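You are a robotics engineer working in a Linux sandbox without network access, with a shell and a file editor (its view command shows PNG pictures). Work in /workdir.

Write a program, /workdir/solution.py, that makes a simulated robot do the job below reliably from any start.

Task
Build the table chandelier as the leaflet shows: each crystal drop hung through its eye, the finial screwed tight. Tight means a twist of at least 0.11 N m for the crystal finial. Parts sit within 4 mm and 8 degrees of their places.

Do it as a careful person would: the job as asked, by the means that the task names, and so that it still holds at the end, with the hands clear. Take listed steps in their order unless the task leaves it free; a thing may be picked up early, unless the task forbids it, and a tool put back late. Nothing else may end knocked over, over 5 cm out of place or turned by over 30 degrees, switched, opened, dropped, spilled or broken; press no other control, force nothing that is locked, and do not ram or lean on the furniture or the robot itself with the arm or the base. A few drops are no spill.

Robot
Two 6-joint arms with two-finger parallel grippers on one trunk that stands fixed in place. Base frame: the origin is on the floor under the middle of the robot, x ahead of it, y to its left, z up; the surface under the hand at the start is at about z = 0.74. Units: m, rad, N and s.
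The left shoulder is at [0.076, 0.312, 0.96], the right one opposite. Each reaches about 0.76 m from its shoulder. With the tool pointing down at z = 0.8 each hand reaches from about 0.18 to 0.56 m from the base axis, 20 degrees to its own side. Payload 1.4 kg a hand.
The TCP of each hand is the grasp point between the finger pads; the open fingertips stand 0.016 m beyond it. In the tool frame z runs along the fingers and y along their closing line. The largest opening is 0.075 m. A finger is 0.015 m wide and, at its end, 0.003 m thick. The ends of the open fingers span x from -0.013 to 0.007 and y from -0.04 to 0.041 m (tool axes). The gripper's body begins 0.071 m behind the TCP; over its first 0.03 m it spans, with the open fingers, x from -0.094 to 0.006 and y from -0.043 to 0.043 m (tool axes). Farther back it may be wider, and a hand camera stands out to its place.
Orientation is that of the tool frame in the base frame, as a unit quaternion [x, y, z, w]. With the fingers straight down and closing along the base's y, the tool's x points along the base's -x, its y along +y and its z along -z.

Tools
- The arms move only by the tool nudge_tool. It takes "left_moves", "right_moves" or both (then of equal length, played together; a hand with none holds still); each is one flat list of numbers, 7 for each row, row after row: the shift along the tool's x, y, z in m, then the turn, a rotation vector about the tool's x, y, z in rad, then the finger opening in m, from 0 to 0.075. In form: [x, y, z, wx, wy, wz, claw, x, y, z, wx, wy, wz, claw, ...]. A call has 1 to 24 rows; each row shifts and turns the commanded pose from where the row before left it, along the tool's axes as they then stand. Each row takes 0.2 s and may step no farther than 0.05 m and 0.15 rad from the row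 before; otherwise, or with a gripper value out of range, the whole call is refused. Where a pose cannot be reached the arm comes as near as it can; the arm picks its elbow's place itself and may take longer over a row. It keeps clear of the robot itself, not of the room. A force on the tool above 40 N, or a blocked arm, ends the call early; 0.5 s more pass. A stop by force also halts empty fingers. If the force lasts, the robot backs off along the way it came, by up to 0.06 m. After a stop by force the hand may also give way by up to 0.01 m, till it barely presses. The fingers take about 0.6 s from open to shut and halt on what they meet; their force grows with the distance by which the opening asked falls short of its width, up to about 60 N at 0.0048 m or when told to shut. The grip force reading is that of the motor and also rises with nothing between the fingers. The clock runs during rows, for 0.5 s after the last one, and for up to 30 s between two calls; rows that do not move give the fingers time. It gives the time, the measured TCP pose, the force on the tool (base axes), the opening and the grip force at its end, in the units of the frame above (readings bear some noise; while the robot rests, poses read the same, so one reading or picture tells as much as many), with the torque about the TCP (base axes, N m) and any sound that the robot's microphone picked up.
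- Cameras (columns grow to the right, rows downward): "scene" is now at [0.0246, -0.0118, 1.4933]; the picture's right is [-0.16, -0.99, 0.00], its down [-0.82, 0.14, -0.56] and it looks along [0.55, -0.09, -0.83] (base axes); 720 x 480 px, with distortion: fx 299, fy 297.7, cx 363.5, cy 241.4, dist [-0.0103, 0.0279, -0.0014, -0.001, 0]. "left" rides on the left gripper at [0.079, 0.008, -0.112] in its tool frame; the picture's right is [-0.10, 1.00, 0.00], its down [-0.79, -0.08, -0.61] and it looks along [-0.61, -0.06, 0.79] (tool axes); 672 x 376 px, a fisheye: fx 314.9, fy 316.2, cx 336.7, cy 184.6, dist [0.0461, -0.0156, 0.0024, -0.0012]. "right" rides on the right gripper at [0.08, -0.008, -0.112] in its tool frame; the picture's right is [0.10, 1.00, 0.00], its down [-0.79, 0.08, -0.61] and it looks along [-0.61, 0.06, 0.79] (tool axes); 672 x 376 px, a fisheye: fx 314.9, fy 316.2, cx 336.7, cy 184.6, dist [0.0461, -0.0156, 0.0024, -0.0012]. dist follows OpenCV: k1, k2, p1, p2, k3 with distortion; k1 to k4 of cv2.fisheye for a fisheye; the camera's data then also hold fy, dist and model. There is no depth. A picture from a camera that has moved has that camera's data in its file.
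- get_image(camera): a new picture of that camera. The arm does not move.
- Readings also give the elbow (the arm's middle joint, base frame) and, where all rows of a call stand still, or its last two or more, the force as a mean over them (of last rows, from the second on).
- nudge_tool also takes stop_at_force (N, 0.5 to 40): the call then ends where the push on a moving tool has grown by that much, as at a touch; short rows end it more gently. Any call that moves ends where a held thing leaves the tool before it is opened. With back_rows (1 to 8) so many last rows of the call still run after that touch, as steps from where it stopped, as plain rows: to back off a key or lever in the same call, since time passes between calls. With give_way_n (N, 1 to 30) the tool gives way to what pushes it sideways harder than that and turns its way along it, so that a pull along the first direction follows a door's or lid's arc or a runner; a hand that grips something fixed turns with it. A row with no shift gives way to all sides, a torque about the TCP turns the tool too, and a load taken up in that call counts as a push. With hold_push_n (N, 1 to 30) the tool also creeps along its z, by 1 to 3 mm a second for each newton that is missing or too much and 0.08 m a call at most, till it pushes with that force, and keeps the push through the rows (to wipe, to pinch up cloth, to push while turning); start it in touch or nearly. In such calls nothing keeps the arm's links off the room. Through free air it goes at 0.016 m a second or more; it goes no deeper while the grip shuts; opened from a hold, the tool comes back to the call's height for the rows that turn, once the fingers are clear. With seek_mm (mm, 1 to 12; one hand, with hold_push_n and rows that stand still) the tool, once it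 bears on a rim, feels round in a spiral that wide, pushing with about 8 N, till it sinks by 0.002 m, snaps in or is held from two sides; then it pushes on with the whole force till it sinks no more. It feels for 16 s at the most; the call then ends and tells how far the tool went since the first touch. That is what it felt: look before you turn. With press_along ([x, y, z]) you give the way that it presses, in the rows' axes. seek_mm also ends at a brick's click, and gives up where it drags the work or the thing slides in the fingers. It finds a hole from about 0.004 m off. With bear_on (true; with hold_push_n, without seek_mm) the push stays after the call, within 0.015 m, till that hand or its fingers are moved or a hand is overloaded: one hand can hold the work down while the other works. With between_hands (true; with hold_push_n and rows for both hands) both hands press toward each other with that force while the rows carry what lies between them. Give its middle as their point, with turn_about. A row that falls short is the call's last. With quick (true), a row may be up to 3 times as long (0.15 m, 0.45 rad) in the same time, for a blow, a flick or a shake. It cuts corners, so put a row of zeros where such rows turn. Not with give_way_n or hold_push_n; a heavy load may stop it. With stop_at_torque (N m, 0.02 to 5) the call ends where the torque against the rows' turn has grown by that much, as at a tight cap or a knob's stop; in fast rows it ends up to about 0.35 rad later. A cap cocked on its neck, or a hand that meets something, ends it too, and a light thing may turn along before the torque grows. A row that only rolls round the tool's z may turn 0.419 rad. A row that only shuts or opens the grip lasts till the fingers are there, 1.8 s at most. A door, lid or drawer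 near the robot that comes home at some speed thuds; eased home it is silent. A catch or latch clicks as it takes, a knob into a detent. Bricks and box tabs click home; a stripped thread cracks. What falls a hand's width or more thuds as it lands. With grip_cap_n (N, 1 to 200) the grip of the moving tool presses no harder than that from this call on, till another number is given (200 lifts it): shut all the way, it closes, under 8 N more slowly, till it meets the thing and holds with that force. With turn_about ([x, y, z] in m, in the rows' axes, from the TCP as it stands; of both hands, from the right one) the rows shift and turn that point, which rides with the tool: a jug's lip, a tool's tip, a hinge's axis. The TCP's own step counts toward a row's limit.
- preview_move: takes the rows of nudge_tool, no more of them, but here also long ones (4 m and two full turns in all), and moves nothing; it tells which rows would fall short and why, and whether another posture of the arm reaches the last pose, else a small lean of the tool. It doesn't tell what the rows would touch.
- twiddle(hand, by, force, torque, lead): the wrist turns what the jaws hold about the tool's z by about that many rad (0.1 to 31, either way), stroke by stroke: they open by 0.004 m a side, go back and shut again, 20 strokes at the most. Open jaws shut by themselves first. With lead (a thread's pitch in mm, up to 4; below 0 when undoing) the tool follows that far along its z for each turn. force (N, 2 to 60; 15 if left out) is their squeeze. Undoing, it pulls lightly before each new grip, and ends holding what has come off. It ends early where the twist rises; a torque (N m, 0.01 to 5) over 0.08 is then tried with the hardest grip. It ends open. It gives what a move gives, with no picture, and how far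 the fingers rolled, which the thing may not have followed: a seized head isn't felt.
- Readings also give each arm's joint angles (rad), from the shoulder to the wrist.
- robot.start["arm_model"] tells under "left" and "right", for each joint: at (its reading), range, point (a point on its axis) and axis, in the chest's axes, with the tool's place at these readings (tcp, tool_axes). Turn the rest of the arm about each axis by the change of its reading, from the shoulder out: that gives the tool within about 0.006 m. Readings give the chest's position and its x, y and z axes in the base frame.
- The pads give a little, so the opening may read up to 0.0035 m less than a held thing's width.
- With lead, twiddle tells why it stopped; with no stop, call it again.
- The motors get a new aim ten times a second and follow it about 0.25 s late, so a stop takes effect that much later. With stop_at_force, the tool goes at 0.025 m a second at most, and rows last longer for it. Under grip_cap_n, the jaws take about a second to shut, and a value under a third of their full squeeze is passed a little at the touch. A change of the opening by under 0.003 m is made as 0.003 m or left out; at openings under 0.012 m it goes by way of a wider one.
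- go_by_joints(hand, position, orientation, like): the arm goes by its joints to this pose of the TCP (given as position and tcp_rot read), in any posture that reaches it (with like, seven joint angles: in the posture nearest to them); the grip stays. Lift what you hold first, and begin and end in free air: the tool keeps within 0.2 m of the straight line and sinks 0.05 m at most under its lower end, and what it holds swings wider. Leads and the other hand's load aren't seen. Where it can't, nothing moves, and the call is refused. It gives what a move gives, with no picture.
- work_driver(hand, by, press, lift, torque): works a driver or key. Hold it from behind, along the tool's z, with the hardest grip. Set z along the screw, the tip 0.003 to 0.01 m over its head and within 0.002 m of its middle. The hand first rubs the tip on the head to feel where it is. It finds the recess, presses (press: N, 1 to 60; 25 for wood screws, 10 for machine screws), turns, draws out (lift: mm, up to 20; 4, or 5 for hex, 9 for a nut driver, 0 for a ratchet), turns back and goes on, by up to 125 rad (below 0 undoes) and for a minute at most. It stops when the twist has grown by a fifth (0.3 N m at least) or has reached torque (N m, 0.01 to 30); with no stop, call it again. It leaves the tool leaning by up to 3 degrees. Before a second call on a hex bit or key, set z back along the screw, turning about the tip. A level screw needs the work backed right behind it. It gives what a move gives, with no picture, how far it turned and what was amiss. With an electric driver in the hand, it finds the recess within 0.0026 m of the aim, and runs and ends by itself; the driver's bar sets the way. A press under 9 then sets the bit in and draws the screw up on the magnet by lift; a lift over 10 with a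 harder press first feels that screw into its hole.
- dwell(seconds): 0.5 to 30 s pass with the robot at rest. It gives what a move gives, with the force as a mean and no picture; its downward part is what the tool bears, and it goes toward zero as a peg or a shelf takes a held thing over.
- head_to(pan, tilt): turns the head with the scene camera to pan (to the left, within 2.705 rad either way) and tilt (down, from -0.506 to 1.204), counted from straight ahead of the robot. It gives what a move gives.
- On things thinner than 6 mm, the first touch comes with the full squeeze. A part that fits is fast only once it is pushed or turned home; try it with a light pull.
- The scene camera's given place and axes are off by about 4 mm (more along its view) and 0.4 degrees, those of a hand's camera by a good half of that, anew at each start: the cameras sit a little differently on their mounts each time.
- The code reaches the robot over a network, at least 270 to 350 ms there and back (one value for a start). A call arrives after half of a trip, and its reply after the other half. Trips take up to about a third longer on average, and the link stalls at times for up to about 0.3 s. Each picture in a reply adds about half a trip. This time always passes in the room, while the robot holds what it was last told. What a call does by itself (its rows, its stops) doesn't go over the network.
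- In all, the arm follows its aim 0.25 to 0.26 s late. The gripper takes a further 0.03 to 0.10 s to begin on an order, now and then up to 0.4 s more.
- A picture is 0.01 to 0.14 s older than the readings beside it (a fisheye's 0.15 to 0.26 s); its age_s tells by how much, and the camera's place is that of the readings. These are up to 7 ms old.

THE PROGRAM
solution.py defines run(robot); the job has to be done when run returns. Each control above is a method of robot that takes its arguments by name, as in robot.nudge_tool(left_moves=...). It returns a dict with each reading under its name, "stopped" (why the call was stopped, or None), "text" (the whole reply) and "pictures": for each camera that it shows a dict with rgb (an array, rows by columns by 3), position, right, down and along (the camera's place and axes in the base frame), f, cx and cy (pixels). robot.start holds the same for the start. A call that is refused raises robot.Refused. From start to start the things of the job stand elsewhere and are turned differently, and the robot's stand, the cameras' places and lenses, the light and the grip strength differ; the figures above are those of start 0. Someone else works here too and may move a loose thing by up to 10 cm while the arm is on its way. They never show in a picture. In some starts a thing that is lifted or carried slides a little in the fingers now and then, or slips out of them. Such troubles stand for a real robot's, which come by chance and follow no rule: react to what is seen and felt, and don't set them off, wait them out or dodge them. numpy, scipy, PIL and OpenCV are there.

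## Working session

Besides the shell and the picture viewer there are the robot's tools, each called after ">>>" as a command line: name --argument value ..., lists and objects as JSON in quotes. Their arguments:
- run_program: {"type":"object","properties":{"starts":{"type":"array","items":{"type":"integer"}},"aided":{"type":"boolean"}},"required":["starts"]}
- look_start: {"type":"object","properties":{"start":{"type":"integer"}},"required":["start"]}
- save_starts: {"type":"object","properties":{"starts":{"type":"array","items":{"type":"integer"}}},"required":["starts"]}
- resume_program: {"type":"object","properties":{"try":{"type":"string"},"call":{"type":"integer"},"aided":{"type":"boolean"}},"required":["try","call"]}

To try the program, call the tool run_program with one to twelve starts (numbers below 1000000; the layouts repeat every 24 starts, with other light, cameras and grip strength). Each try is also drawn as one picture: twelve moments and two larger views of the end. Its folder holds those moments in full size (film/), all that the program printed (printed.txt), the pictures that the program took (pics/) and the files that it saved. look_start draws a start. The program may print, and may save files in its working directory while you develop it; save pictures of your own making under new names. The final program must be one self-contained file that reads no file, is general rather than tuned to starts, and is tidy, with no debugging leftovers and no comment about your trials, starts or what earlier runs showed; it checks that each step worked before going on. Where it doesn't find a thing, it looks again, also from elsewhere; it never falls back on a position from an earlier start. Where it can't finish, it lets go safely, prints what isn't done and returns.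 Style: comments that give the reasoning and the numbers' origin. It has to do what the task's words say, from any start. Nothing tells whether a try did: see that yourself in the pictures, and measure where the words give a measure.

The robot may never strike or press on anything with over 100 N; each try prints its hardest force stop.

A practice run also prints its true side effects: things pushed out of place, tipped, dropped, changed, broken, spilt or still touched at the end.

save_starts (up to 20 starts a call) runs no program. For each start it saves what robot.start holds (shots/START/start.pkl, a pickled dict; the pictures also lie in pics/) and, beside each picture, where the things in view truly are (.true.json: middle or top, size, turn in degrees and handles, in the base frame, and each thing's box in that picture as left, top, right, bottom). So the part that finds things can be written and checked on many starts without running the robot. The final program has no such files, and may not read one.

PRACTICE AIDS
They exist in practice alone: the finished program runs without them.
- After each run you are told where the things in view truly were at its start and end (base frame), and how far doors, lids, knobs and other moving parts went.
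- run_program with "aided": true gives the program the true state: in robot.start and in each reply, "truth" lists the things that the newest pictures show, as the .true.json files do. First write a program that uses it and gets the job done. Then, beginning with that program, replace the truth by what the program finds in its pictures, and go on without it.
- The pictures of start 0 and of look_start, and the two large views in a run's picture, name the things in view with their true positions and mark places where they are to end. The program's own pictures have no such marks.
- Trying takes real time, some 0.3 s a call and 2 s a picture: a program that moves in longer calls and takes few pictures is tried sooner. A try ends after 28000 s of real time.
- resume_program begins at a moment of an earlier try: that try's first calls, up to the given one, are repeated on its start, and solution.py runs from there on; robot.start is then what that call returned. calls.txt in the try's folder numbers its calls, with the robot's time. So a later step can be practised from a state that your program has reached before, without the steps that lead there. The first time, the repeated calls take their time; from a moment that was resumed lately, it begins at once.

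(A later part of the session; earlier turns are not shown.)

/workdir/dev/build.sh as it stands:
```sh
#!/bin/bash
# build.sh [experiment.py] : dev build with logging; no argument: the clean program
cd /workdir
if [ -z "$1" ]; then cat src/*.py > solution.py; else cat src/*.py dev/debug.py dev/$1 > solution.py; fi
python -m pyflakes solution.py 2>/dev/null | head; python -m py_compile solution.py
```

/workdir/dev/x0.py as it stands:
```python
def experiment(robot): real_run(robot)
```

```bash
cd /workdir && cat src/70_seeker.py src/40_belief.py
```

```text
# ---------------------------------------------------------------------------
# Finding things: the large ones roughly with the scene camera, and all of them
# exactly with the camera of the hand that is to work on them.
# ---------------------------------------------------------------------------

LEAST_GLITTER = 0.11    # a crystal's rim scores 0.16 or more, corners and clutter up to 0.08


def stem_width(picture, foot):
    """The direction from which a picture shows the square stem, and how wide it looks
    at those heights where nothing yellow stands behind it; None if there are too few."""
    way = picture.eye - foot[:3, 3]
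    across = np.arange(-11, 11, 0.1) * MM
    heights = np.linspace(COLLAR_TOP + 10 * MM, STEM_SHOULDER - 4 * MM, 40)
    pixels = picture.project(foot[:3, 3] + heights[:, None, None] * Z + across[:, None] * unit(np.cross(Z, way)))
    lines = sample(picture.measures[YELLOW], pixels)
    beside = np.maximum(lines[:, :25].max(1), lines[:, -25:].max(1))
    lines = lines[picture.look_up(picture.clear, pixels).all(1) & (beside < 0.45 * np.median(lines[:, 85:135], axis=1))]
    if len(lines) < 4:
        return None
    slope = np.gradient(cv2.GaussianBlur(np.median(lines, axis=0), (0, 0), 5).ravel())
    half = len(across) // 2
    return np.arctan2(way[1], way[0]), across[half + slope[half:].argmin()] - across[slope[:half].argmax()]


def lying(place, direction, tilt):
    """A pose with its axis leaning this way and this far, in degrees."""
    return pose(place, turn(direction * DEG * Z) @ turn(tilt * DEG * Y))


def joint_search(pictures, parts, poses, shifts, rate, keep=1):
    """As `search`, but in several pictures at once, with `rate` giving an outline's scores in one of them."""
    scores = np.array([np.mean([rate(Outline(picture, parts, T), picture, T, shifts) for picture in pictures], 0)
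                       for T in poses])
    which, scores, best = scores.argmax(0), scores.max(0), []
    for _ in range(keep):
        k = scores.argmax()
        best.append((scores[k], shifted(poses[which[k]], shifts[k])))
        scores[norm(shifts - shifts[k]) < 10 * MM] = -np.inf
    return best


def joint_fit(pictures, parts, T, doubt):
    """The pose that fits all pictures, and the share of its whole outline that the middling one bears out."""
    for picture in pictures:
        fit = Fit(picture, parts, T, doubt)
        T, doubt = fit.pose, fit.doubt + spread(0.4, 0.5)
    fits = [Fit(picture, parts, T, spread(0.7, 1), reaches=(2.5, 1.5)) for picture in pictures]
    return T, np.median([fit.count / max(len(fit.outline.points), 1) for fit in fits])


class Seeker(Workshop):
    # Distance, yaw and pitch of views unlike enough to tell an arm's errors apart.
    FIRST_VIEWS = [(0.3, 0, 15), (0.24, 60, 15), (0.24, 30, 45), (0.24, -30, 45), (0.24, -60, 15), (0.2, 0, -15)]
    SIDE_VIEWS = [(0.22, 45, 30), (0.22, -45, 30), (0.2, 0, 15)]

    def survey(self):
        """Find the large things that are lost or have gone from their places, and return the scene's picture."""
        picture, first = self.overview(), self.table_edge is None
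        facing, quarter = np.arange(-48, 49, 6) * DEG, np.arange(-40, 50, 10) * DEG
        for thing, yaws, height, more in (
                (self.mat, facing, TABLE, {}), (self.rack, facing, TABLE, {}),
                (self.leaflet, np.arange(-28, 29, 4) * DEG, TABLE, {"xs": (0.58, 0.9)}),
                (self.foot, yaw_of(self.foot.pose) + quarter if self.riders(self.foot) else [0], TABLE, {}),
                (self.large_star, quarter, MAT_TOP, {}), (self.small_star, quarter, MAT_TOP, {})):
            if thing.base or thing not in self.placed():
                continue
            parts = self.whole(thing)
            fits = [] if first else [locate(picture, parts, thing.pose, on_table(5, 2))]
            if thing.lost:
                self.found(thing, best_fit([*fits, self.scan(picture, parts, height, yaws, **more)]).pose)
            elif fits[0].share < GOOD_SHARE:
                fit = self.scan(picture, parts, height, yaws, **more)
                if fit.share > max(GOOD_SHARE, fits[0].share + 0.2):
                    self.found(thing, fit.pose)
            if thing.hold:
                picture.hide(parts, thing.pose)
        if first:
            self.spacer.put(self.mat.pose @ pose(PEGS["spacer"] + SPACER_HEIGHT / 2 * Z), on_table(5, 1))
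            self.finial.guess = self.mat.pose @ pose(PEGS["finial"] + SLEEVE_END * Z)
            nearest = min(carry(thing.pose, thing.parts[0].points)[:, 0].min() for thing in (self.mat, self.rack, self.foot))
            self.table_edge = self.front_edge(picture, self.foot.place[1], max(nearest, self.foot.place[0] - 0.16) - 15 * MM)
        return picture

    def found(self, thing, T):
        """The scene camera shows it at T, which is good to some 7 mm."""
        doubt = on_table(7, 3)
        if thing in (self.large_star, self.small_star) and not self.on_mat(T[:3, 3], HUB_RADIUS):
            T, doubt = shifted(T, (TABLE - MAT_TOP) * Z), spread((7, 7, 4), 4)      # it may lean on something
        self.relocate(thing, T, doubt)
        if thing is self.foot:
            self.foot_ready = False

    def on_mat(self, places, margin):
        return (np.abs(carry(inverse(self.mat.pose), places)[..., :2]) < self.mat.parts[0].half[:2] - margin).all(-1)

    def engage(self, hand):
        """Clear the other arm out of this one's way; before its first work, learn its errors."""
        self.park(self.other(hand))
        if hand.calibrated:
            return
        if hand is self.right:
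            target = (self.large_star.place + self.small_star.place) / 2
            things = [self.large_star, self.small_star, self.mat, self.spacer, self.foot]
        else:
            target, things = self.rack.place + 0.06 * Z, [self.rack, self.foot, *self.riders(self.foot)[:1]]
        for k, view in enumerate(self.FIRST_VIEWS):
            self.go_to_view(hand, target, *view)
            if k < 2:
                self.see_fingers(hand)
            if things[0] not in self.look(hand, *things)[1] and k == 0:
                raise Lost(things[0])
        hand.calibrated = True

    def spot(self, hand, thing, *beside):
        """A picture, and what `sight` says of the thing in it: where it was, or
        after a nudge to all that it rests on, or to itself if it is loose."""
        picture = self.look(hand, *beside)[0]
        seen = self.sight(hand, picture, thing)
        for nudged in [thing.root] + [thing] * (thing.base is not None and not thing.built_in):
            if seen is False:
                self.shake(nudged, on_table(3, 4))
                seen = [bool(self.sight(hand, picture, each)) for each in (*beside, thing)][-1]
        return picture, seen

    def expect(self, hand, thing, *beside):
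        """A picture that does not speak against the thing's being where it is believed to be."""
        picture, seen = self.spot(hand, thing, *beside)
        if seen is False:
            raise Lost(thing)
        return picture

    def confirm(self, hand, thing, *beside):
        """Make sure that a thing is where it is believed to be, from other sides if need be."""
        for view in (None, *self.SIDE_VIEWS):
            if view:
                self.go_to_view(hand, thing.place, *view)
            if self.spot(hand, thing, *beside)[1]:
                return
        raise Lost(thing)

    def examine(self, hand, thing, *beside):
        """Look at a thing from three sides, which tells its distance as well as its direction."""
        seen = []
        for view in self.SIDE_VIEWS:
            self.go_to_view(hand, thing.place, *view)
            seen.append(self.spot(hand, thing, *beside)[1])
        if not any(seen):
            raise Lost(thing)

    def visit(self, hand, aim, guides, speed=0.25):
        """Go to the pose that `aim` gives, and be sure there of the first of the things that it depends on."""
        if self.failures:
            self.shake(guides[0].root, on_table(2, 1))
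            self.examine(hand, *guides)
        self.travel(hand, aim(), speed)
        self.confirm(hand, *guides)
        if hand.off(aim()) > 15 * MM:
            self.travel(hand, aim(), speed)
            self.look(hand, *guides)

    def measure_stem(self, hand):
        """A square looks the wider the more it is turned, so its width from several sides gives its yaw."""
        self.foot.parts, widths = foot_parts(with_stem=False), []
        for yaw in (30, 15, 0, -15, -30, -45):
            self.go_to_view(hand, self.foot.place + 0.12 * Z, 0.19, yaw, 45)
            widths.append(stem_width(self.expect(hand, self.foot), self.foot.pose))
        widths = [width for width in widths if width]
        if len(widths) < 3:
            raise Trouble("the stem does not show well enough")
        sides, widths = np.transpose(widths)
        yaws = np.arange(0, 90, 0.5) * DEG
        misses = widths - STEM_SIDE * (np.abs(np.cos(sides - yaws[:, None])) + np.abs(np.sin(sides - yaws[:, None])))
        # Blur widens all of them alike, by a little.
        yaw = yaws[np.argmin(np.abs(misses - np.clip(np.median(misses, 1), -0.3 * MM, 0.3 * MM)[:, None]).sum(1))]
        self.foot.guess = standing(self.foot.guess[:3, 3], yaw)
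        self.belief.fade(self.foot.error[5:], 0.0, [[(2 * DEG) ** 2]])
        self.foot.parts, self.foot.symmetry = foot_parts(), np.pi / 2

    def find(self, hand, thing, scene):
        """Look for a small thing where the scene's picture shows something like it, then all round its last place."""
        self.engage(hand)
        for other in self.placed([thing]):
            if other.hold:
                scene.hide(other.parts, other.pose, 4)
        last = np.r_[thing.place[:2], TABLE + 18 * MM]
        shifts = grid(0.16, 2 * MM)
        shifts = shifts[last[0] + shifts[:, 0] > self.table_edge + 25 * MM]
        glimpses = [T[:3, 3] for _, T in search(scene, thing.parts[:1], [pose(last)], shifts, 2 * MM, 2, 0.05)]
        tiles = [last + shift for shift in sorted(grid(0.19, 0.09), key=norm) if last[0] + shift[0] > self.table_edge]
        for place in glimpses + tiles:
            if self.study(hand, thing, place):
                return
        raise Trouble(f"the {thing.name} is nowhere to be seen")

    def study(self, hand, thing, place):
        """Whether a small round thing stands or lies within 55 mm of a place. Glass shows
        so faintly that only what three pictures from different sides agree on is believed."""
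        pictures = []
        for yaw in (50, 0, -50):
            try:
                self.go_to_view(hand, place, 0.21, yaw, 15)
            except NoWay:
                return False
            pictures.append(self.look(hand, self.mat if hand is self.right else self.rack)[0])
            for other in self.placed([thing, self.mat, self.leaflet]):
                if not other.lost:
                    pictures[-1].hide(other.parts, other.pose)
        T = self.best_match(pictures, thing.parts, place)
        if T is not None:
            upright = tilt_of(T) < 25 * DEG
            thing.put(pose(T[:3, 3]) if upright else T, spread(1, 0.5 if upright else (2, 2, 5)))
        return T is not None

    def best_match(self, pictures, parts, place):
        """The pose near a place that these pictures bear out, if any. The first part is found by its glitter.
        If that is a ball, its height tells whether the thing stands; if it lies, its other end rests on something."""
        def gap(part, T):
            points = carry(T @ part.at, part.points)
            return abs((points[:, 2] - np.where(self.on_mat(points, -2 * MM), MAT_TOP, TABLE)).min())

        def support(outline, picture, T, shifts):
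            return len(outline.points) * (outline.scores(picture, T, shifts, 1.5) + outline.glitters(picture, T, shifts))

        is_ball, directions = parts[0].form == "ball", range(0, 360, 10)
        poses = [pose(place)] + [lying(place, direction, 90) for direction in directions[:18] if not is_ball]
        shifts = np.vstack([grid(55 * MM, 2.5 * MM) + height * MM * Z for height in np.arange(-12.5, 21, 2.5)])
        for glitter, T in joint_search(pictures, parts[:1], poses, shifts, Outline.glitters, keep=2):
            if glitter < LEAST_GLITTER:
                break
            T, _ = joint_fit(pictures, parts[:1], T, spread(1.2, (1, 1, 5)))
            if is_ball and gap(parts[0], T) < 5 * MM:
                poses = [min((lying(T[:3, 3], direction, tilt) for tilt in range(50, 111, 2)), key=lambda P: gap(parts[-1], P))
                         for direction in directions]
                T = joint_search(pictures, parts, poses, np.zeros((1, 3)), support)[0][1]
            T, share = joint_fit(pictures, parts, T, spread(0.7, (1.5, 1.5, 5)))
            if share >= good_share(parts):
                return T
        return None


# ---------------------------------------------------------------------------
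# Knowing where things are. The arms' readings are off by millimetres and
# degrees, so one Kalman filter estimates each arm's errors together with the
# things' poses, and every picture improves both.
# ---------------------------------------------------------------------------

class Belief:
    def __init__(self):
        self.values, self.doubt = np.zeros(0), np.zeros((0, 0))

    def add(self, deviations, values=0.0):
        """New unknowns with these standard deviations; returns their indices."""
        known, count = len(self.values), len(deviations)
        self.values = np.r_[self.values, np.broadcast_to(values, count)]
        self.doubt = np.pad(self.doubt, (0, count))
        self.doubt[known:, known:] = np.diag(np.square(deviations))
        return np.arange(known, known + count)

    def fade(self, indices, kept, doubt):
        """Keep only a share of these unknowns, and add new doubt about them."""
        self.values[indices] *= kept
        self.doubt[indices] *= kept
        self.doubt[:, indices] *= kept
        self.doubt[np.ix_(indices, indices)] += doubt

    def measure(self, slopes, surprise, deviation):
        """Take in that `slopes @ values` was found `surprise` larger than believed."""
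        shared = self.doubt @ slopes
        gain = shared / (slopes @ shared + deviation ** 2)
        self.values += gain * surprise
        self.doubt -= np.outer(gain, shared)


class ArmModel:
    """Where an arm's tool and camera truly are at given readings. A joint's true
    angle is its reading, plus an offset, plus sag under the arm's weight, less
    its backlash in the direction it last went, plus a remainder that is only
    valid near the present posture."""

    DRIFT = 0.0015      # rad: the size of that remainder
    STEP = 0.0006       # rad: readings come in steps of 0.1 degrees

    def __init__(self, name, start, belief):
        self.name, self.belief = name, belief
        self.linkage = Linkage(start["arm_model"][name], np.array(start["chest position"]))
        self.side = 1 if name == "left" else -1
        # The camera's nominal place and axes on the gripper, from the robot's description.
        self.nominal_mount = pose(mm(79.5, 7.9 * self.side, -112), Rotation.from_euler(
            "ZYZ", [180 + 5.6 * self.side, 37.73, -90], degrees=True).as_matrix())
        self.offset = belief.add([0.02, 0.02, 0.02, 0.05, 0.04, 0.05])
        self.sag = belief.add([1e-5, 0.0015, 0.002, 0.008, 0.01, 1e-5], [0, 0.0008, 0.0008, 0.004, 0, 0])
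        self.backlash = belief.add(np.full(6, 0.0008), [0.0017, 0.0015, 0.0005, 0.0007, 0.001, 0.0011])
        self.remainder = belief.add(np.full(6, self.DRIFT))
        self.mount_error = belief.add(np.r_[mm(2, 2, 3), np.full(3, 0.25 * DEG)])
        self.base_error = belief.add(np.r_[mm(12, 6, 6), 0.005, 0.007, 1e-5])
        self.q = self.linkage.angles(start[name + "_joint angles"])
        self.last_way = np.zeros(6)     # -1 to 1: where each joint stands within its backlash

    def moved_to(self, q):
        self.last_way = self.way_after(self.last_way, q - self.q)
        kept = np.exp(-norm(q - self.q) / 0.6)
        self.belief.fade(self.remainder, kept, (1 - kept ** 2) * self.DRIFT ** 2 * np.eye(6))
        self.q = q

    @staticmethod
    def way_after(way, step):
        return np.clip(way + step / 0.003, -1, 1)

    def errors(self, q, way):
        v = self.belief.values
        return v[self.offset] + v[self.sag] * self.linkage.weight_torques(q) - v[self.backlash] * way + v[self.remainder]

    def solve(self, T):
        """True joint angles for a true tool pose, and the room that the readings then have."""
        q, room = self.linkage.solve(inverse(self.stand) @ T)
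        read = q - self.belief.values[self.offset]
        return q, min(room, (read - self.linkage.limits[:, 0]).min(), (self.linkage.limits[:, 1] - read).min())

    def frames(self):
        T, points, axes = self.linkage.forward(self.q + self.errors(self.q, self.last_way))
        stand = self.stand
        return stand @ T, carry(stand, points), axes @ stand[:3, :3].T

    @property
    def stand(self):
        """How the whole arm stands off its nominal place."""
        return changed(pose(self.linkage.base), self.belief.values[self.base_error]) @ pose(-self.linkage.base)

    @property
    def tool(self):
        return self.frames()[0]

    @property
    def mount(self):
        error = self.belief.values[self.mount_error]
        return self.nominal_mount @ pose(error[:3], turn(error[3:]))

    @property
    def camera(self):
        return self.tool @ self.mount

    def slopes(self, place, of_arm=True):
        """How a frame at `place` that rides on the camera changes with each unknown."""
        T, points, axes = self.frames()
        camera = T @ self.mount
        slopes, R = np.zeros((6, len(self.belief.values))), camera[:3, :3]
        slopes[:, self.mount_error] = np.block([[R, np.cross(R.T, place - camera[:3, 3]).T], [0 * R, R]])
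        if of_arm:
            joints = np.c_[np.cross(axes, place - points), axes].T
            slopes[:, self.offset] = slopes[:, self.remainder] = joints
            slopes[:, self.sag] = joints * self.linkage.weight_torques(self.q)
            slopes[:, self.backlash] = -joints * self.last_way
            slopes[:, self.base_error] = np.eye(6)
            slopes[:3, self.base_error[3:]] = np.cross(np.eye(3), place - points[0]).T
        return slopes


class Thing:
    """A rigid thing whose pose is among the belief's unknowns."""

    def __init__(self, name, parts, belief, symmetry=2 * np.pi, hold=None):
        self.name, self.parts, self.belief, self.hold = name, parts, belief, hold
        self.symmetry = symmetry        # the turn after which it looks the same; 0 if it is round
        self.guess, self.error = np.eye(4), belief.add(np.full(6, 0.01))
        self.lost = True                # it has to be looked for; until then it keeps its last pose
        self.base = None                # the thing that it rests on and moves with
        self.seat = None                # once it was let go in its place: its proper pose in that one's frame
        self.built_in = False           # and that was checked

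    @property
    def pose(self):
        return changed(self.guess, self.belief.values[self.error])

    @property
    def place(self):
        return self.pose[:3, 3]

    @property
    def lies(self):
        return tilt_of(self.pose) > 30 * DEG

    @property
    def root(self):
        return self if self.base is None else self.base.root

    @property
    def home(self):
        """Its pose if it, and all below it, stood in the middle of their play."""
        return self.pose if self.seat is None else self.base.home @ self.seat

    def rest_on(self, base, seat=None):
        self.base, self.seat = base, seat

    def put(self, T, doubt, base=None, seat=None):
        """Believe it to be at T; on a base it shares that one's doubt besides."""
        self.guess, self.lost = T, False
        self.rest_on(base, seat)
        self.belief.fade(self.error, 0.0, doubt)
        if base is not None:
            link, known = self.follows(base), self.belief.doubt
            shared = link @ known[base.error]
            known[self.error] += shared
            known[:, self.error] += shared.T
            known[np.ix_(self.error, self.error)] += shared[:, base.error] @ link.T

    def follows(self, base):
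        """How its pose changes with that of a base that carries it."""
        return np.block([[np.eye(3), np.cross(np.eye(3), self.place - base.place).T], [np.zeros((3, 3)), np.eye(3)]])

    def shake(self, doubt, riders=()):
        """It may have been moved this much, and its riders with it."""
        things = [self, *riders]
        links = np.vstack([thing.follows(self) for thing in things])
        self.belief.fade(np.concatenate([thing.error for thing in things]), 1.0, links @ doubt @ links.T)


class Sighting:
    """What the belief expects of a thing in an arm's picture, and the way to
    take in what was found there."""

    def __init__(self, arm, thing):
        self.arm, self.thing = arm, thing
        self.expected = self.seen_pose()
        slopes = -arm.slopes(self.expected[:3, 3], of_arm=thing is not None)
        if thing is not None:
            slopes[:, thing.error] = np.eye(6)
        self.shared = arm.belief.doubt @ slopes.T
        self.explained = slopes @ self.shared
        joints = slopes[:, arm.offset]
        self.doubt = self.explained + arm.STEP ** 2 * joints @ joints.T + spread(0.1, 0.03)

    def seen_pose(self):
        """With no thing, the sighting is of the arm's own fingers."""
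        return self.arm.tool if self.thing is None else self.thing.pose

    def allows(self, fit):
        """A find more than five standard deviations off is wrong, or of a thing that was moved."""
        shift = fit.pose[:3, 3] - self.expected[:3, 3]
        return shift @ np.linalg.solve(self.doubt[:3, :3], shift) < 5 ** 2

    def take_in(self, fit):
        belief, weight = self.arm.belief, np.linalg.inv(self.doubt)
        gain = self.shared @ weight
        aim = changed(self.expected, self.explained @ weight @ change_between(self.expected, fit.pose))
        aim = inverse(self.arm.camera) @ aim
        for _ in range(3):      # the first corrections are too large for one linear step
            belief.values += gain @ change_between(self.seen_pose(), self.arm.camera @ aim)
        belief.doubt -= gain @ (self.doubt - fit.doubt) @ gain.T
        belief.doubt = (belief.doubt + belief.doubt.T) / 2
```

```bash
cd /workdir && dev/build.sh x0.py
```

```text
(no output)
```

>>> run_program --starts '[66,58,55,53,70,71]'

```text
start 66: the program ran to its end; ended at 421 s after 180 calls; force stops 0; side effects: none; picture: runs/032_start66/film.png
truly, at the start (base frame, m): chandelier foot middle [0.437, -0.06, 0.835], turned 109.0 degrees; large star middle [0.52, -0.282, 0.759], turned -34.0 degrees; crystal spacer middle [0.449, -0.388, 0.775], turned -79.0 degrees; small star middle [0.389, -0.29, 0.759], turned -34.0 degrees; clear crystal drop middle [0.51, 0.255, 0.804], turned -71.0 degrees; clear crystal drop middle [0.524, 0.213, 0.804], turned -71.0 degrees; clear crystal drop middle [0.538, 0.172, 0.804], turned -71.0 degrees; clear crystal drop middle [0.552, 0.13, 0.804], turned -71.0 degrees; pink crystal drop middle [0.438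, 0.231, 0.796], turned -71.0 degrees; pink crystal drop middle [0.453, 0.189, 0.796], turned -71.0 degrees; pink crystal drop middle [0.467, 0.148, 0.796], turned -71.0 degrees; pink crystal drop middle [0.481, 0.106, 0.796], turned -71.0 degrees; purple crystal drop middle [0.367, 0.207, 0.788], turned -71.0 degrees; purple crystal drop middle [0.382, 0.165, 0.788], turned -71.0 degrees; purple crystal drop middle [0.396, 0.124, 0.788], turned -71.0 degrees; purple crystal drop middle [0.41, 0.082, 0.788], turned -71.0 degrees
truly, at the end (base frame, m): chandelier foot middle [0.324, -0.048, 0.835], turned 144.0 degrees; large star middle [0.51, -0.27, 0.766], turned -40.0 degrees; crystal spacer middle [0.449, -0.388, 0.775], turned -79.0 degrees; small star middle [0.389, -0.29, 0.759], turned -34.0 degrees; clear crystal drop middle [0.51, 0.255, 0.804], turned -71.0 degrees; clear crystal drop middle [0.524, 0.213, 0.804], turned -71.0 degrees; clear crystal drop middle [0.538, 0.172, 0.804], turned -71.0 degrees; clear crystal drop middle [0.552, 0.13, 0.804], turned -71.0 degrees; pink crystal drop middle [0.438, 0.231, 0.796], turned -71.0 degrees; pink crystal drop middle [0.453, 0.189, 0.796], turned -71.0 degrees; pink crystal drop middle [0.467, 0.148, 0.796], turned -71.0 degrees; pink crystal drop middle [0.481, 0.106, 0.796], turned -71.0 degrees; purple crystal drop middle [0.367, 0.207, 0.788], turned -71.0 degrees; purple crystal drop middle [0.382, 0.165, 0.788], turned -71.0 degrees; purple crystal drop middle [0.396, 0.124, 0.788], turned -71.0 degrees; purple crystal drop middle [0.41, 0.082, 0.788], turned -71.0 degrees
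Trouble with the large star: the right arm was stopped: stopped in row 8 (right hand): the held thing left theTrouble with the large star: the large star is not where it was believed to be
Trouble with the large star: the large star is not where it was believed to be
Trouble with the large star: the large star is not where it was believed to be
Trouble with the large star: the large star is not where it was believed to be
Trouble with the large star: the large star is not where it was believed to be
Trouble with the large star: the large star is not where it was believed to be
Trouble with the large star: the large star is not where it was believed to be
Gave up: the large star could not be put in place
Not done: the large star is not in place; the small star is not in place; the spacer is not in place; the finiEND ok calls 180 pics 57 t 420.4 cpu 72

start 58: the program ran to its end; ended at 1775 s after 744 calls; force stops 0; side effects: none; picture: runs/032_start58/film.png
truly, at the start (base frame, m): chandelier foot middle [0.474, -0.055, 0.835], turned -93.0 degrees; large star middle [0.554, -0.303, 0.759], turned -45.0 degrees; crystal spacer middle [0.465, -0.393, 0.775], turned -90.0 degrees; small star middle [0.424, -0.285, 0.759], turned -45.0 degrees; clear crystal drop middle [0.544, 0.268, 0.804], turned -96.0 degrees; clear crystal drop middle [0.539, 0.224, 0.804], turned -96.0 degrees; clear crystal drop middle [0.535, 0.18, 0.804], turned -96.0 degrees; clear crystal drop middle [0.53, 0.136, 0.804], turned -96.0 degrees; pink crystal drop middle [0.469, 0.276, 0.796], turned -96.0 degrees; pink crystal drop middle [0.465, 0.232, 0.796], turned -96.0 degrees; pink crystal drop middle [0.46, 0.188, 0.796], turned -96.0 degrees; pink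 crystal drop middle [0.455, 0.144, 0.796], turned -96.0 degrees; purple crystal drop middle [0.395, 0.283, 0.788], turned -96.0 degrees; purple crystal drop middle [0.39, 0.24, 0.788], turned -96.0 degrees; purple crystal drop middle [0.385, 0.196, 0.788], turned -96.0 degrees; purple crystal drop middle [0.381, 0.152, 0.788], turned -96.0 degrees
truly, at the end (base frame, m): chandelier foot middle [0.366, -0.037, 0.835], turned -122.0 degrees; large star middle [0.366, -0.037, 0.844], turned -35.0 degrees; crystal spacer middle [0.367, -0.037, 0.878], turned -42.0 degrees; small star middle [0.366, -0.037, 0.912], turned -34.0 degrees; clear crystal drop middle [0.429, -0.082, 0.816], turned -136.0 degrees; clear crystal drop middle [0.41, 0.024, 0.816], turned -145.0 degrees; clear crystal drop middle [0.322, -0.098, 0.816], turned -173.0 degrees; clear crystal drop middle [0.305, 0.007, 0.816], turned -137.0 degrees; pink crystal drop middle [0.376, -0.091, 0.824], turned -167.0 degrees; pink crystal drop middle [0.42, -0.029, 0.824], turned 176.0 degrees; pink crystal drop middle [0.314, -0.046, 0.824], turned -104.0 degrees; pink crystal drop middle [0.358, 0.015, 0.824], turned -146.0 degrees; purple crystal drop middle [0.345, -0.069, 0.9], turned 175.0 degrees; purple crystal drop middle [0.388, -0.007, 0.9], turned -163.0 degrees; purple crystal drop middle [0.398, -0.06, 0.9], turned -125.0 degrees; purple crystal drop middle [0.335, -0.017, 0.9], turned -130.0 degrees
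The chandelier is built.
END ok calls 744 pics 159 t 1774.6 cpu 73

start 55: the program ran to its end; ended at 2071 s after 866 calls; force stops 0; side effects: none; picture: runs/032_start55/film.png
truly, at the start (base frame, m): chandelier foot middle [0.613, 0.051, 0.835], turned -85.0 degrees; large star middle [0.587, -0.205, 0.759], turned -49.0 degrees; crystal spacer middle [0.492, -0.289, 0.775], turned -94.0 degrees; small star middle [0.459, -0.179, 0.759], turned -49.0 degrees; clear crystal drop middle [0.546, 0.362, 0.804], turned -86.0 degrees; clear crystal drop middle [0.549, 0.318, 0.804], turned -86.0 degrees; clear crystal drop middle [0.552, 0.274, 0.804], turned -86.0 degrees; clear crystal drop middle [0.556, 0.23, 0.804], turned -86.0 degrees; pink crystal drop middle [0.472, 0.357, 0.796], turned -86.0 degrees; pink crystal drop middle [0.475, 0.313, 0.796], turned -86.0 degrees; pink crystal drop middle [0.478, 0.269, 0.796], turned -86.0 degrees; pink crystal drop middle [0.481, 0.225, 0.796], turned -86.0 degrees; purple crystal drop middle [0.397, 0.352, 0.788], turned -86.0 degrees; purple crystal drop middle [0.4, 0.308, 0.788], turned -86.0 degrees; purple crystal drop middle [0.403, 0.264, 0.788], turned -86.0 degrees; purple crystal drop middle [0.406, 0.22, 0.788], turned -86.0 degrees
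truly, at the end (base frame, m): chandelier foot middle [0.418, -0.04, 0.835], turned -116.0 degrees; large star middle [0.418, -0.04, 0.844], turned -27.0 degrees; crystal spacer middle [0.418, -0.039, 0.878], turned -67.0 degrees; small star middle [0.418, -0.04, 0.912], turned -25.0 degrees; clear crystal drop middle [0.487, -0.075, 0.816], turned -146.0 degrees; clear crystal drop middle [0.384, -0.108, 0.816], turned 173.0 degrees; clear crystal drop middle [0.452, 0.027, 0.816], turned -124.0 degrees; clear crystal drop middle [0.352, -0.006, 0.816], turned -130.0 degrees; pink crystal drop middle [0.435, -0.092, 0.824], turned -90.0 degrees; pink crystal drop middle [0.47, -0.023, 0.824], turned -166.0 degrees; pink crystal drop middle [0.368, -0.057, 0.824], turned -94.0 degrees; pink crystal drop middle [0.402, 0.011, 0.824], turned -141.0 degrees; purple crystal drop middle [0.403, -0.074, 0.9], turned -174.0 degrees; purple crystal drop middle [0.434, -0.005, 0.9], turned -161.0 degrees; purple crystal drop middle [0.453, -0.055, 0.9], turned -119.0 degrees; purple crystal drop middle [0.384, -0.025, 0.9], turned -114.0 degrees
Trouble with the large star: the right arm was stopped: stopped in row 12 (right hand): the arm was blocked; tTrouble with the large star: the right arm was stopped: stopped in row 14 (right hand): the arm was blocked; tThe chandelier is built.
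END ok calls 866 pics 199 t 2070.6 cpu 93

start 53: the program ran to its end; ended at 437 s after 183 calls; force stops 0; side effects: none; picture: runs/032_start53/film.png
truly, at the start (base frame, m): chandelier foot middle [0.513, 0.022, 0.835], turned 30.0 degrees; large star middle [0.55, -0.208, 0.759], turned -45.0 degrees; crystal spacer middle [0.46, -0.298, 0.775], turned -90.0 degrees; small star middle [0.42, -0.19, 0.759], turned -45.0 degrees; clear crystal drop middle [0.659, 0.296, 0.804], turned -113.0 degrees; clear crystal drop middle [0.642, 0.256, 0.804], turned -113.0 degrees; clear crystal drop middle [0.625, 0.215, 0.804], turned -113.0 degrees; clear crystal drop middle [0.607, 0.175, 0.804], turned -113.0 degrees; pink crystal drop middle [0.59, 0.326, 0.796], turned -113.0 degrees; pink crystal drop middle [0.573, 0.285, 0.796], turned -113.0 degrees; pink crystal drop middle [0.556, 0.245, 0.796], turned -113.0 degrees; pink crystal drop middle [0.538, 0.204, 0.796], turned -113.0 degrees; purple crystal drop middle [0.521, 0.355, 0.788], turned -113.0 degrees; purple crystal drop middle [0.504, 0.315, 0.788], turned -113.0 degrees; purple crystal drop middle [0.487, 0.274, 0.788], turned -113.0 degrees; purple crystal drop middle [0.469, 0.234, 0.788], turned -113.0 degrees
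truly, at the end (base frame, m): chandelier foot middle [0.371, -0.04, 0.835], turned 60.0 degrees; large star middle [0.551, -0.208, 0.759], turned -37.0 degrees; crystal spacer middle [0.46, -0.298, 0.775], turned -90.0 degrees; small star middle [0.42, -0.19, 0.759], turned -45.0 degrees; clear crystal drop middle [0.659, 0.296, 0.804], turned -113.0 degrees; clear crystal drop middle [0.642, 0.256, 0.804], turned -113.0 degrees; clear crystal drop middle [0.625, 0.215, 0.804], turned -113.0 degrees; clear crystal drop middle [0.607, 0.175, 0.804], turned -113.0 degrees; pink crystal drop middle [0.59, 0.326, 0.796], turned -113.0 degrees; pink crystal drop middle [0.573, 0.285, 0.796], turned -113.0 degrees; pink crystal drop middle [0.556, 0.245, 0.796], turned -113.0 degrees; pink crystal drop middle [0.538, 0.204, 0.796], turned -113.0 degrees; purple crystal drop middle [0.521, 0.355, 0.788], turned -113.0 degrees; purple crystal drop middle [0.504, 0.315, 0.788], turned -113.0 degrees; purple crystal drop middle [0.487, 0.274, 0.788], turned -113.0 degrees; purple crystal drop middle [0.469, 0.234, 0.788], turned -113.0 degrees
Trouble with the large star: the right arm was stopped: stopped in row 7 (right hand): the held thing left theTrouble with the large star: the large star is not where it was believed to be
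Trouble with the large star: the large star is not where it was believed to be
Trouble with the large star: the large star is not where it was believed to be
Trouble with the large star: the large star is not where it was believed to be
Trouble with the large star: the large star is not where it was believed to be
Trouble with the large star: the large star is not where it was believed to be
Trouble with the large star: the large star is not where it was believed to be
Gave up: the large star could not be put in place
Not done: the large star is not in place; the small star is not in place; the spacer is not in place; the finiEND ok calls 183 pics 57 t 436.6 cpu 71

start 70: the program ran to its end; ended at 355 s after 172 calls; force stops 0; side effects: none; picture: runs/032_start70/film.png
truly, at the start (base frame, m): chandelier foot middle [0.5, -0.046, 0.835], turned -53.0 degrees; large star middle [0.514, -0.297, 0.759], turned -49.0 degrees; crystal spacer middle [0.418, -0.381, 0.775], turned -94.0 degrees; small star middle [0.385, -0.27, 0.759], turned -49.0 degrees; clear crystal drop middle [0.478, 0.231, 0.804], turned -87.0 degrees; clear crystal drop middle [0.48, 0.187, 0.804], turned -87.0 degrees; clear crystal drop middle [0.483, 0.143, 0.804], turned -87.0 degrees; clear crystal drop middle [0.485, 0.099, 0.804], turned -87.0 degrees; pink crystal drop middle [0.403, 0.227, 0.796], turned -87.0 degrees; pink crystal drop middle [0.406, 0.183, 0.796], turned -87.0 degrees; pink crystal drop middle [0.408, 0.139, 0.796], turned -87.0 degrees; pink crystal drop middle [0.41, 0.096, 0.796], turned -87.0 degrees; purple crystal drop middle [0.329, 0.224, 0.788], turned -87.0 degrees; purple crystal drop middle [0.331, 0.18, 0.788], turned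 -87.0 degrees; purple crystal drop middle [0.333, 0.136, 0.788], turned -87.0 degrees; purple crystal drop middle [0.335, 0.092, 0.788], turned -87.0 degrees
truly, at the end (base frame, m): chandelier foot middle [0.317, -0.063, 0.835], turned -35.0 degrees; large star middle [0.514, -0.297, 0.759], turned -49.0 degrees; crystal spacer middle [0.418, -0.381, 0.775], turned -94.0 degrees; small star middle [0.385, -0.27, 0.759], turned -49.0 degrees; clear crystal drop middle [0.478, 0.231, 0.804], turned -87.0 degrees; clear crystal drop middle [0.48, 0.187, 0.804], turned -87.0 degrees; clear crystal drop middle [0.483, 0.143, 0.804], turned -87.0 degrees; clear crystal drop middle [0.485, 0.099, 0.804], turned -87.0 degrees; pink crystal drop middle [0.403, 0.227, 0.796], turned -87.0 degrees; pink crystal drop middle [0.406, 0.183, 0.796], turned -87.0 degrees; pink crystal drop middle [0.408, 0.139, 0.796], turned -87.0 degrees; pink crystal drop middle [0.41, 0.096, 0.796], turned -87.0 degrees; purple crystal drop middle [0.329, 0.224, 0.788], turned -87.0 degrees; purple crystal drop middle [0.331, 0.18, 0.788], turned -87.0 degrees; purple crystal drop middle [0.333, 0.136, 0.788], turned -87.0 degrees; purple crystal drop middle [0.335, 0.092, 0.788], turned -87.0 degrees
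Trouble with the large star: the right hand finds no free way
Trouble with the large star: the stem does not show well enough
Trouble with the large star: the stem does not show well enough
Trouble with the large star: the stem does not show well enough
Trouble with the large star: the stem does not show well enough
Trouble with the large star: the stem does not show well enough
Trouble with the large star: the stem does not show well enough
Trouble with the large star: the stem does not show well enough
Gave up: the large star could not be put in place
Not done: the large star is not in place; the small star is not in place; the spacer is not in place; the finiEND ok calls 172 pics 67 t 354.9 cpu 47

start 71: the program ran to its end; ended at 2051 s after 846 calls; force stops 0; side effects: none; picture: runs/032_start71/film.png
truly, at the start (base frame, m): chandelier foot middle [0.535, -0.004, 0.835], turned -3.0 degrees; large star middle [0.555, -0.261, 0.759], turned -44.0 degrees; crystal spacer middle [0.466, -0.352, 0.775], turned -89.0 degrees; small star middle [0.425, -0.244, 0.759], turned -44.0 degrees; clear crystal drop middle [0.602, 0.319, 0.804], turned -72.0 degrees; clear crystal drop middle [0.616, 0.277, 0.804], turned -72.0 degrees; clear crystal drop middle [0.63, 0.235, 0.804], turned -72.0 degrees; clear crystal drop middle [0.644, 0.194, 0.804], turned -72.0 degrees; pink crystal drop middle [0.531, 0.296, 0.796], turned -72.0 degrees; pink crystal drop middle [0.545, 0.254, 0.796], turned -72.0 degrees; pink crystal drop middle [0.559, 0.212, 0.796], turned -72.0 degrees; pink crystal drop middle [0.572, 0.17, 0.796], turned -72.0 degrees; purple crystal drop middle [0.46, 0.272, 0.788], turned -72.0 degrees; purple crystal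 drop middle [0.474, 0.23, 0.788], turned -72.0 degrees; purple crystal drop middle [0.487, 0.188, 0.788], turned -72.0 degrees; purple crystal drop middle [0.501, 0.147, 0.788], turned -72.0 degrees
truly, at the end (base frame, m): chandelier foot middle [0.371, -0.038, 0.835], turned -36.0 degrees; large star middle [0.371, -0.038, 0.844], turned -36.0 degrees; crystal spacer middle [0.372, -0.038, 0.878], turned -47.0 degrees; small star middle [0.371, -0.038, 0.912], turned -36.0 degrees; clear crystal drop middle [0.328, -0.1, 0.816], turned -76.0 degrees; clear crystal drop middle [0.434, -0.082, 0.816], turned -101.0 degrees; clear crystal drop middle [0.416, 0.024, 0.816], turned -133.0 degrees; clear crystal drop middle [0.31, 0.006, 0.816], turned -128.0 degrees; pink crystal drop middle [0.381, -0.091, 0.824], turned -129.0 degrees; pink crystal drop middle [0.425, -0.029, 0.824], turned 173.0 degrees; pink crystal drop middle [0.319, -0.046, 0.824], turned -59.0 degrees; pink crystal drop middle [0.363, 0.015, 0.824], turned -111.0 degrees; purple crystal drop middle [0.35, -0.069, 0.9], turned -169.0 degrees; purple crystal drop middle [0.394, -0.007, 0.9], turned -130.0 degrees; purple crystal drop middle [0.403, -0.06, 0.9], turned -124.0 degrees; purple crystal drop middle [0.341, -0.016, 0.9], turned -90.0 degrees
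Trouble with the finial: the finial does not find the thread
The chandelier is built.
END ok calls 846 pics 166 t 2050.9 cpu 82
```

```bash
cd /workdir && cat dev/lg.sh; grep -n "Trouble" runs/032_start66/out.txt | head -3; W=210 dev/lg.sh 032_start66 95 150 | head -120
```

```text
#!/bin/bash
# lg.sh run from to : compact log
awk -v a=$2 -v b=$3 '($1+0>=a && $1+0<=b) || ($1+0==0 && last>=a && last<=b) {print} {if($1+0>0) last=$1+0}' /workdir/runs/$1/out.txt | grep -v "joints allow" | sed -E "s/ +/ /g; s/\[ /[/g; s/\. / /g; s/\.\]/]/g; s/ \]/]/g; s/-0 /0 /g" | if [ -z "$4" ]; then sed -E "s/ dq .* w / w /"; else cat; fi | cut -c1-${W:-200}
111:Trouble with the large star: the right arm was stopped: stopped in row 8 (right hand): the held thing left the tool; the commanded pose is now the measured one
134:Trouble with the large star: the large star is not where it was believed to be
156:Trouble with the large star: the large star is not where it was believed to be
 95 206.6 see 095_right large star 0.27 74/287 sd [7.8 7.8 1.1] d [2 7.6 6.7] [0 -1.1 -1.6]
 95 206.6 see 095_right large star 0.28 78/291 sd [8.4 8.4 1.1] d [1.9 7.2 7.2] [-0.1 -1.1 -1.7]
 96 213.1 mv r 12 at [477 -222 832] [-40 30] err [-0.1 1.7 -0.3] [0.1 0.1 0.1] w 0.00 tw 0.00
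 97 213.1 see 097_right large star 0.39 97/278 sd [8.3 8.4 1.1] d [-4.7 2.5 2.1] [0 -0.3 -1.4]
 97 213.1 see 097_right large star 0.40 99/278 sd [8.9 8.9 1.1] d [-4.9 2.6 2.3] [0 -0.3 -1.4]
 98 218.1 mv r 7 at [493 -257 827] [5 15] err [0.6 0.4 1.7] [0.2 -0.2 0.2] w 0.00 tw -0.01
 99 218.1 see 099_right large star 0.36 106/355 sd [8.9 8.9 1.1] d [-3.7 2.8 1.5] [0 -0.2 -1.1]
 99 218.1 see 099_right large star 0.36 105/355 sd [9.4 9.4 1.2] d [-3.7 2.8 1.6] [0 -0.2 -1.1]
Trouble with the large star: the large star is not where it was believed to be
 99 218.1 WITHDRAW left None 0.0749
 100 221.0 WITHDRAW right None 0.039
 102 226.8 mv r 16 at [220 -530 1000] [-45 -0] err [0.2 -0.2 1.8] [-0.2 -0.2 0.1] w 0.00 tw -0.01
 104 228.1 see 104_scene mat 0.96 106/110 sd [5 5 0.3] d [-1.2 1.8 -0] [0 0 -0.5]
 104 228.1 see 104_scene rack 0.98 241/247 sd [5 5 0.3] d [0 0 -0] [0 0 -0]
 104 228.1 see 104_scene leaflet 0.86 140/163 sd [5 5 0.3] d [-0.1 0 0.1] [0 0 0]
 104 228.1 see 104_scene foot 0.82 31/38 sd [5 5 0.3] d [4.5 -0.4 0] [0 0 0]
 104 228.1 see 104_scene large star 0.70 73/105 sd [5 5 0.3] d [0.3 -0.4 0] [0 0 0.2]
 104 228.1 see 104_scene small star 0.95 57/60 sd [5 5 0.3] d [0.5 1.4 -0] [0 0 -0.7]
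 104 228.1 SURVEY 0.24600000000000008 [('foot', [317.0, -41.0, 740.0], 52), ('large star', [513.0, -263.0, 750.0], -37), ('small star', [386.0, -283.0, 751.0], -33), ('spacer', [449.0, -380.0, 774.0], 12), ('fi
 104 228.1 plan large star [-7 35] cpu 36
 105 231.9 claw r (0.0394,) -> 0.039 0.0
 107 238.7 mv r 17 at [472 -299 832] [50 30] err [1.3 0 0.3] [0.1 0 -0] w 0.00 tw -0.01
 108 238.7 see 108_right large star 0.24 66/293 sd [7.8 7.8 1.1] d [1.3 6 7.6] [-0.1 -1.2 -2]
 108 238.7 see 108_right large star 0.26 71/294 sd [8.4 8.4 1.1] d [0.7 5.7 8.2] [-0.1 -1.2 -2]
 109 245.3 mv r 12 at [477 -223 832] [-40 30] err [-1.4 0.5 0.3] [0 0 0.2] w 0.00 tw 0.01
 110 245.3 see 110_right large star 0.39 96/281 sd [8.3 8.4 1.1] d [-5.7 2.6 1.7] [0 -0.2 -1.7]
 110 245.3 see 110_right large star 0.38 95/281 sd [8.9 8.9 1.1] d [-5.8 2.6 1.8] [0 -0.2 -1.7]
 111 250.3 mv r 7 at [494 -257 827] [5 15] err [1.7 0.8 1.1] [0.2 -0.2 0.2] w 0.00 tw 0.03
 112 250.3 see 112_right large star 0.32 95/360 sd [8.9 8.9 1.1] d [-4.2 4 1.1] [0 -0.1 -1.2]
 112 250.3 see 112_right large star 0.32 93/359 sd [9.4 9.4 1.2] d [-4.2 4 1.1] [0 -0.1 -1.2]
Trouble with the large star: the large star is not where it was believed to be
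 112 250.3 WITHDRAW left None 0.0749
 113 253.1 WITHDRAW right None 0.039
 115 258.9 mv r 16 at [220 -530 1000] [-45 -0] err [0.8 -1.1 2.9] [-0.7 -0.5 0.2] w 0.00 tw -0.02
 117 260.2 see 117_scene mat 0.97 107/110 sd [5 5 0.3] d [-1.1 1.8 -0] [0 0 -0.5]
 117 260.2 see 117_scene rack 0.97 242/249 sd [5 5 0.3] d [0 -0.1 -0] [0 0 0]
 117 260.2 see 117_scene leaflet 0.86 140/163 sd [5 5 0.3] d [-0.1 0 0.1] [0 0 0]
 117 260.2 see 117_scene foot 0.81 30/37 sd [5 5 0.3] d [4.4 -0.5 0] [0 0 -0]
 117 260.2 see 117_scene large star 0.75 78/104 sd [5 5 0.3] d [-0.2 0.3 0] [0 0 0.1]
 117 260.2 see 117_scene small star 0.95 57/60 sd [5 5 0.3] d [0.5 1.4 -0] [0 0 -0.5]
 117 260.2 SURVEY 0.24600000000000008 [('foot', [317.0, -41.0, 740.0], 52), ('large star', [513.0, -263.0, 750.0], -37), ('small star', [386.0, -283.0, 751.0], -33), ('spacer', [449.0, -380.0, 774.0], 12), ('fi
 117 260.2 plan large star [-37 35] cpu 43
 118 264.0 claw r (0.0394,) -> 0.039 0.1
 120 270.9 mv r 17 at [472 -299 832] [50 30] err [0.8 -0.4 -1.3] [0 0 0] w 0.00 tw -0.02
 121 270.9 see 121_right large star 0.27 76/292 sd [7.8 7.8 1.1] d [1.4 5.9 6.4] [-0.1 -1 -2.3]
 121 270.9 see 121_right large star 0.30 83/294 sd [8.4 8.4 1.1] d [0.4 5.1 7.4] [-0.1 -1.1 -2.3]
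 122 277.5 mv r 12 at [477 -222 832] [-40 30] err [0 0.2 -0.4] [0.2 0 -0] w 0.00 tw 0.04
 123 277.5 see 123_right large star 0.36 87/277 sd [8.3 8.4 1.1] d [-5.2 2 1.7] [0 -0.2 -1.7]
 123 277.5 see 123_right large star 0.36 87/278 sd [8.9 8.9 1.1] d [-5.2 2 1.7] [0 -0.2 -1.7]
 124 282.5 mv r 7 at [493 -257 827] [5 15] err [0 -0.4 1] [0.3 -0.1 -0.1] w 0.00 tw -0.01
 125 282.5 see 125_right large star 0.34 102/354 sd [8.9 8.9 1.1] d [-4.5 2.2 1.1] [0 -0.1 -1.6]
 125 282.5 see 125_right large star 0.34 102/355 sd [9.4 9.4 1.2] d [-4.6 2.1 1.2] [0 -0.1 -1.6]
Trouble with the large star: the large star is not where it was believed to be
 125 282.5 WITHDRAW left None 0.0749
 126 285.5 WITHDRAW right None 0.039
 128 291.4 mv r 16 at [220 -530 1000] [-45 -0] err [0.2 0.1 0.3] [0 0.1 0.1] w 0.00 tw 0.03
 130 292.7 see 130_scene mat 0.96 106/110 sd [5 5 0.3] d [-1.1 1.8 -0] [0 0 -0.5]
 130 292.7 see 130_scene rack 0.97 237/244 sd [5 5 0.3] d [0 0 -0] [0 0 0]
 130 292.7 see 130_scene leaflet 0.87 142/163 sd [5 5 0.3] d [0 0.1 0.1] [0 0 -0]
 130 292.7 see 130_scene foot 0.82 31/38 sd [5 5 0.3] d [4.5 -0.6 0] [0 0 -0]
 130 292.7 see 130_scene large star 0.77 80/104 sd [5 5 0.3] d [-0.3 -0.1 -0] [0 0 0.2]
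 130 292.7 see 130_scene small star 0.95 57/60 sd [5 5 0.3] d [0.4 1.5 -0] [0 0 -0.6]
 130 292.7 SURVEY 0.24600000000000008 [('foot', [317.0, -41.0, 740.0], 52), ('large star', [512.0, -263.0, 750.0], -37), ('small star', [386.0, -283.0, 751.0], -33), ('spacer', [449.0, -380.0, 774.0], 12), ('fi
 130 292.7 plan large star [-37 40] cpu 49
 131 296.7 claw r (0.0394,) -> 0.039 0.0
 133 303.5 mv r 17 at [472 -299 832] [50 30] err [-0.1 -0.1 -0.2] [0 -0.2 0.1] w 0.00 tw -0.02
 134 303.5 see 134_right large star 0.27 76/289 sd [7.8 7.8 1.1] d [2.9 6.8 7.2] [-0.1 -1.2 -2.4]
 134 303.5 see 134_right large star 0.26 73/289 sd [8.4 8.4 1.1] d [2.7 6.5 7.5] [-0.1 -1.2 -2.4]
 135 310.2 mv r 12 at [476 -223 832] [-40 30] err [0.5 1.5 0.2] [0 -0.1 0.3] w 0.00 tw -0.02
 136 310.2 see 136_right large star 0.38 93/277 sd [8.3 8.4 1.1] d [-4.5 3 2.4] [0.1 -0.4 -1.7]
 136 310.2 see 136_right large star 0.38 93/278 sd [8.9 8.9 1.1] d [-4.6 3 2.5] [0.1 -0.4 -1.8]
 137 315.1 mv r 7 at [493 -257 827] [5 15] err [-0.4 1 -0.3] [0 0.2 0.1] w 0.00 tw -0.02
 138 315.1 see 138_right large star 0.36 109/358 sd [8.9 8.9 1.1] d [-4.4 3.3 0.8] [0 -0.1 -1.4]
 138 315.1 see 138_right large star 0.36 110/358 sd [9.4 9.4 1.2] d [-4.4 3.3 0.9] [0 -0.1 -1.4]
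Trouble with the large star: the large star is not where it was believed to be
 138 315.1 WITHDRAW left None 0.0749
 139 318.1 WITHDRAW right None 0.039
 141 324.0 mv r 16 at [220 -530 1000] [-45 -0] err [0.3 -1.1 2.4] [-0.3 0 0.1] w 0.00 tw 0.03
 143 325.3 see 143_scene mat 0.97 107/110 sd [5 5 0.3] d [-1.1 1.8 -0] [0 0 -0.5]
 143 325.3 see 143_scene rack 0.98 242/246 sd [5 5 0.3] d [0 0 -0] [0 0 0]
 143 325.3 see 143_scene leaflet 0.87 141/163 sd [5 5 0.3] d [-0.1 0 0.1] [0 0 -0]
 143 325.3 see 143_scene foot 0.75 27/36 sd [5 5 0.3] d [4.4 -0.5 0] [0 0 0]
 143 325.3 see 143_scene large star 0.69 72/104 sd [5 5 0.3] d [-0.2 0.3 0] [0 0 -0]
 143 325.3 see 143_scene small star 0.95 57/60 sd [5 5 0.3] d [0.4 1.4 -0] [0 0 -0.5]
 143 325.3 SURVEY 0.24600000000000008 [('foot', [317.0, -41.0, 740.0], 52), ('large star', [512.0, -263.0, 750.0], -37), ('small star', [386.0, -283.0, 751.0], -33), ('spacer', [449.0, -380.0, 774.0], 12), ('fi
 143 325.3 plan large star [-7 35] cpu 56
 144 329.2 claw r (0.0394,) -> 0.039 0.1
 146 336.0 mv r 17 at [471 -299 832] [50 30] err [1 -1.2 -0.4] [0.2 -0.1 0.1] w 0.00 tw -0.01
 147 336.0 see 147_right large star 0.29 80/288 sd [7.8 7.8 1.1] d [2 6.9 7.2] [0 -1.1 -2]
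 147 336.0 see 147_right large star 0.28 76/286 sd [8.4 8.4 1.1] d [-0.6 14.4 0.4] [0 -0.1 3.3]
 148 342.6 mv r 12 at [476 -222 832] [-40 30] err [0.5 -1.2 -0.4] [0.1 0.1 -0] w 0.00 tw 0.02
 149 342.6 see 149_right large star 0.37 89/275 sd [8.3 8.4 1.1] d [-4.7 1.8 2] [0 -0.3 -1.7]
 149 342.6 see 149_right large star 0.36 87/275 sd [8.9 8.9 1.1] d [-4.7 1.9 2.1] [0 -0.3 -1.7]
 150 347.6 mv r 7 at [493 -256 827] [5 15] err [0.4 -0.3 0.6] [0 -0.2 0.1] w 0.00 tw 0.01
```

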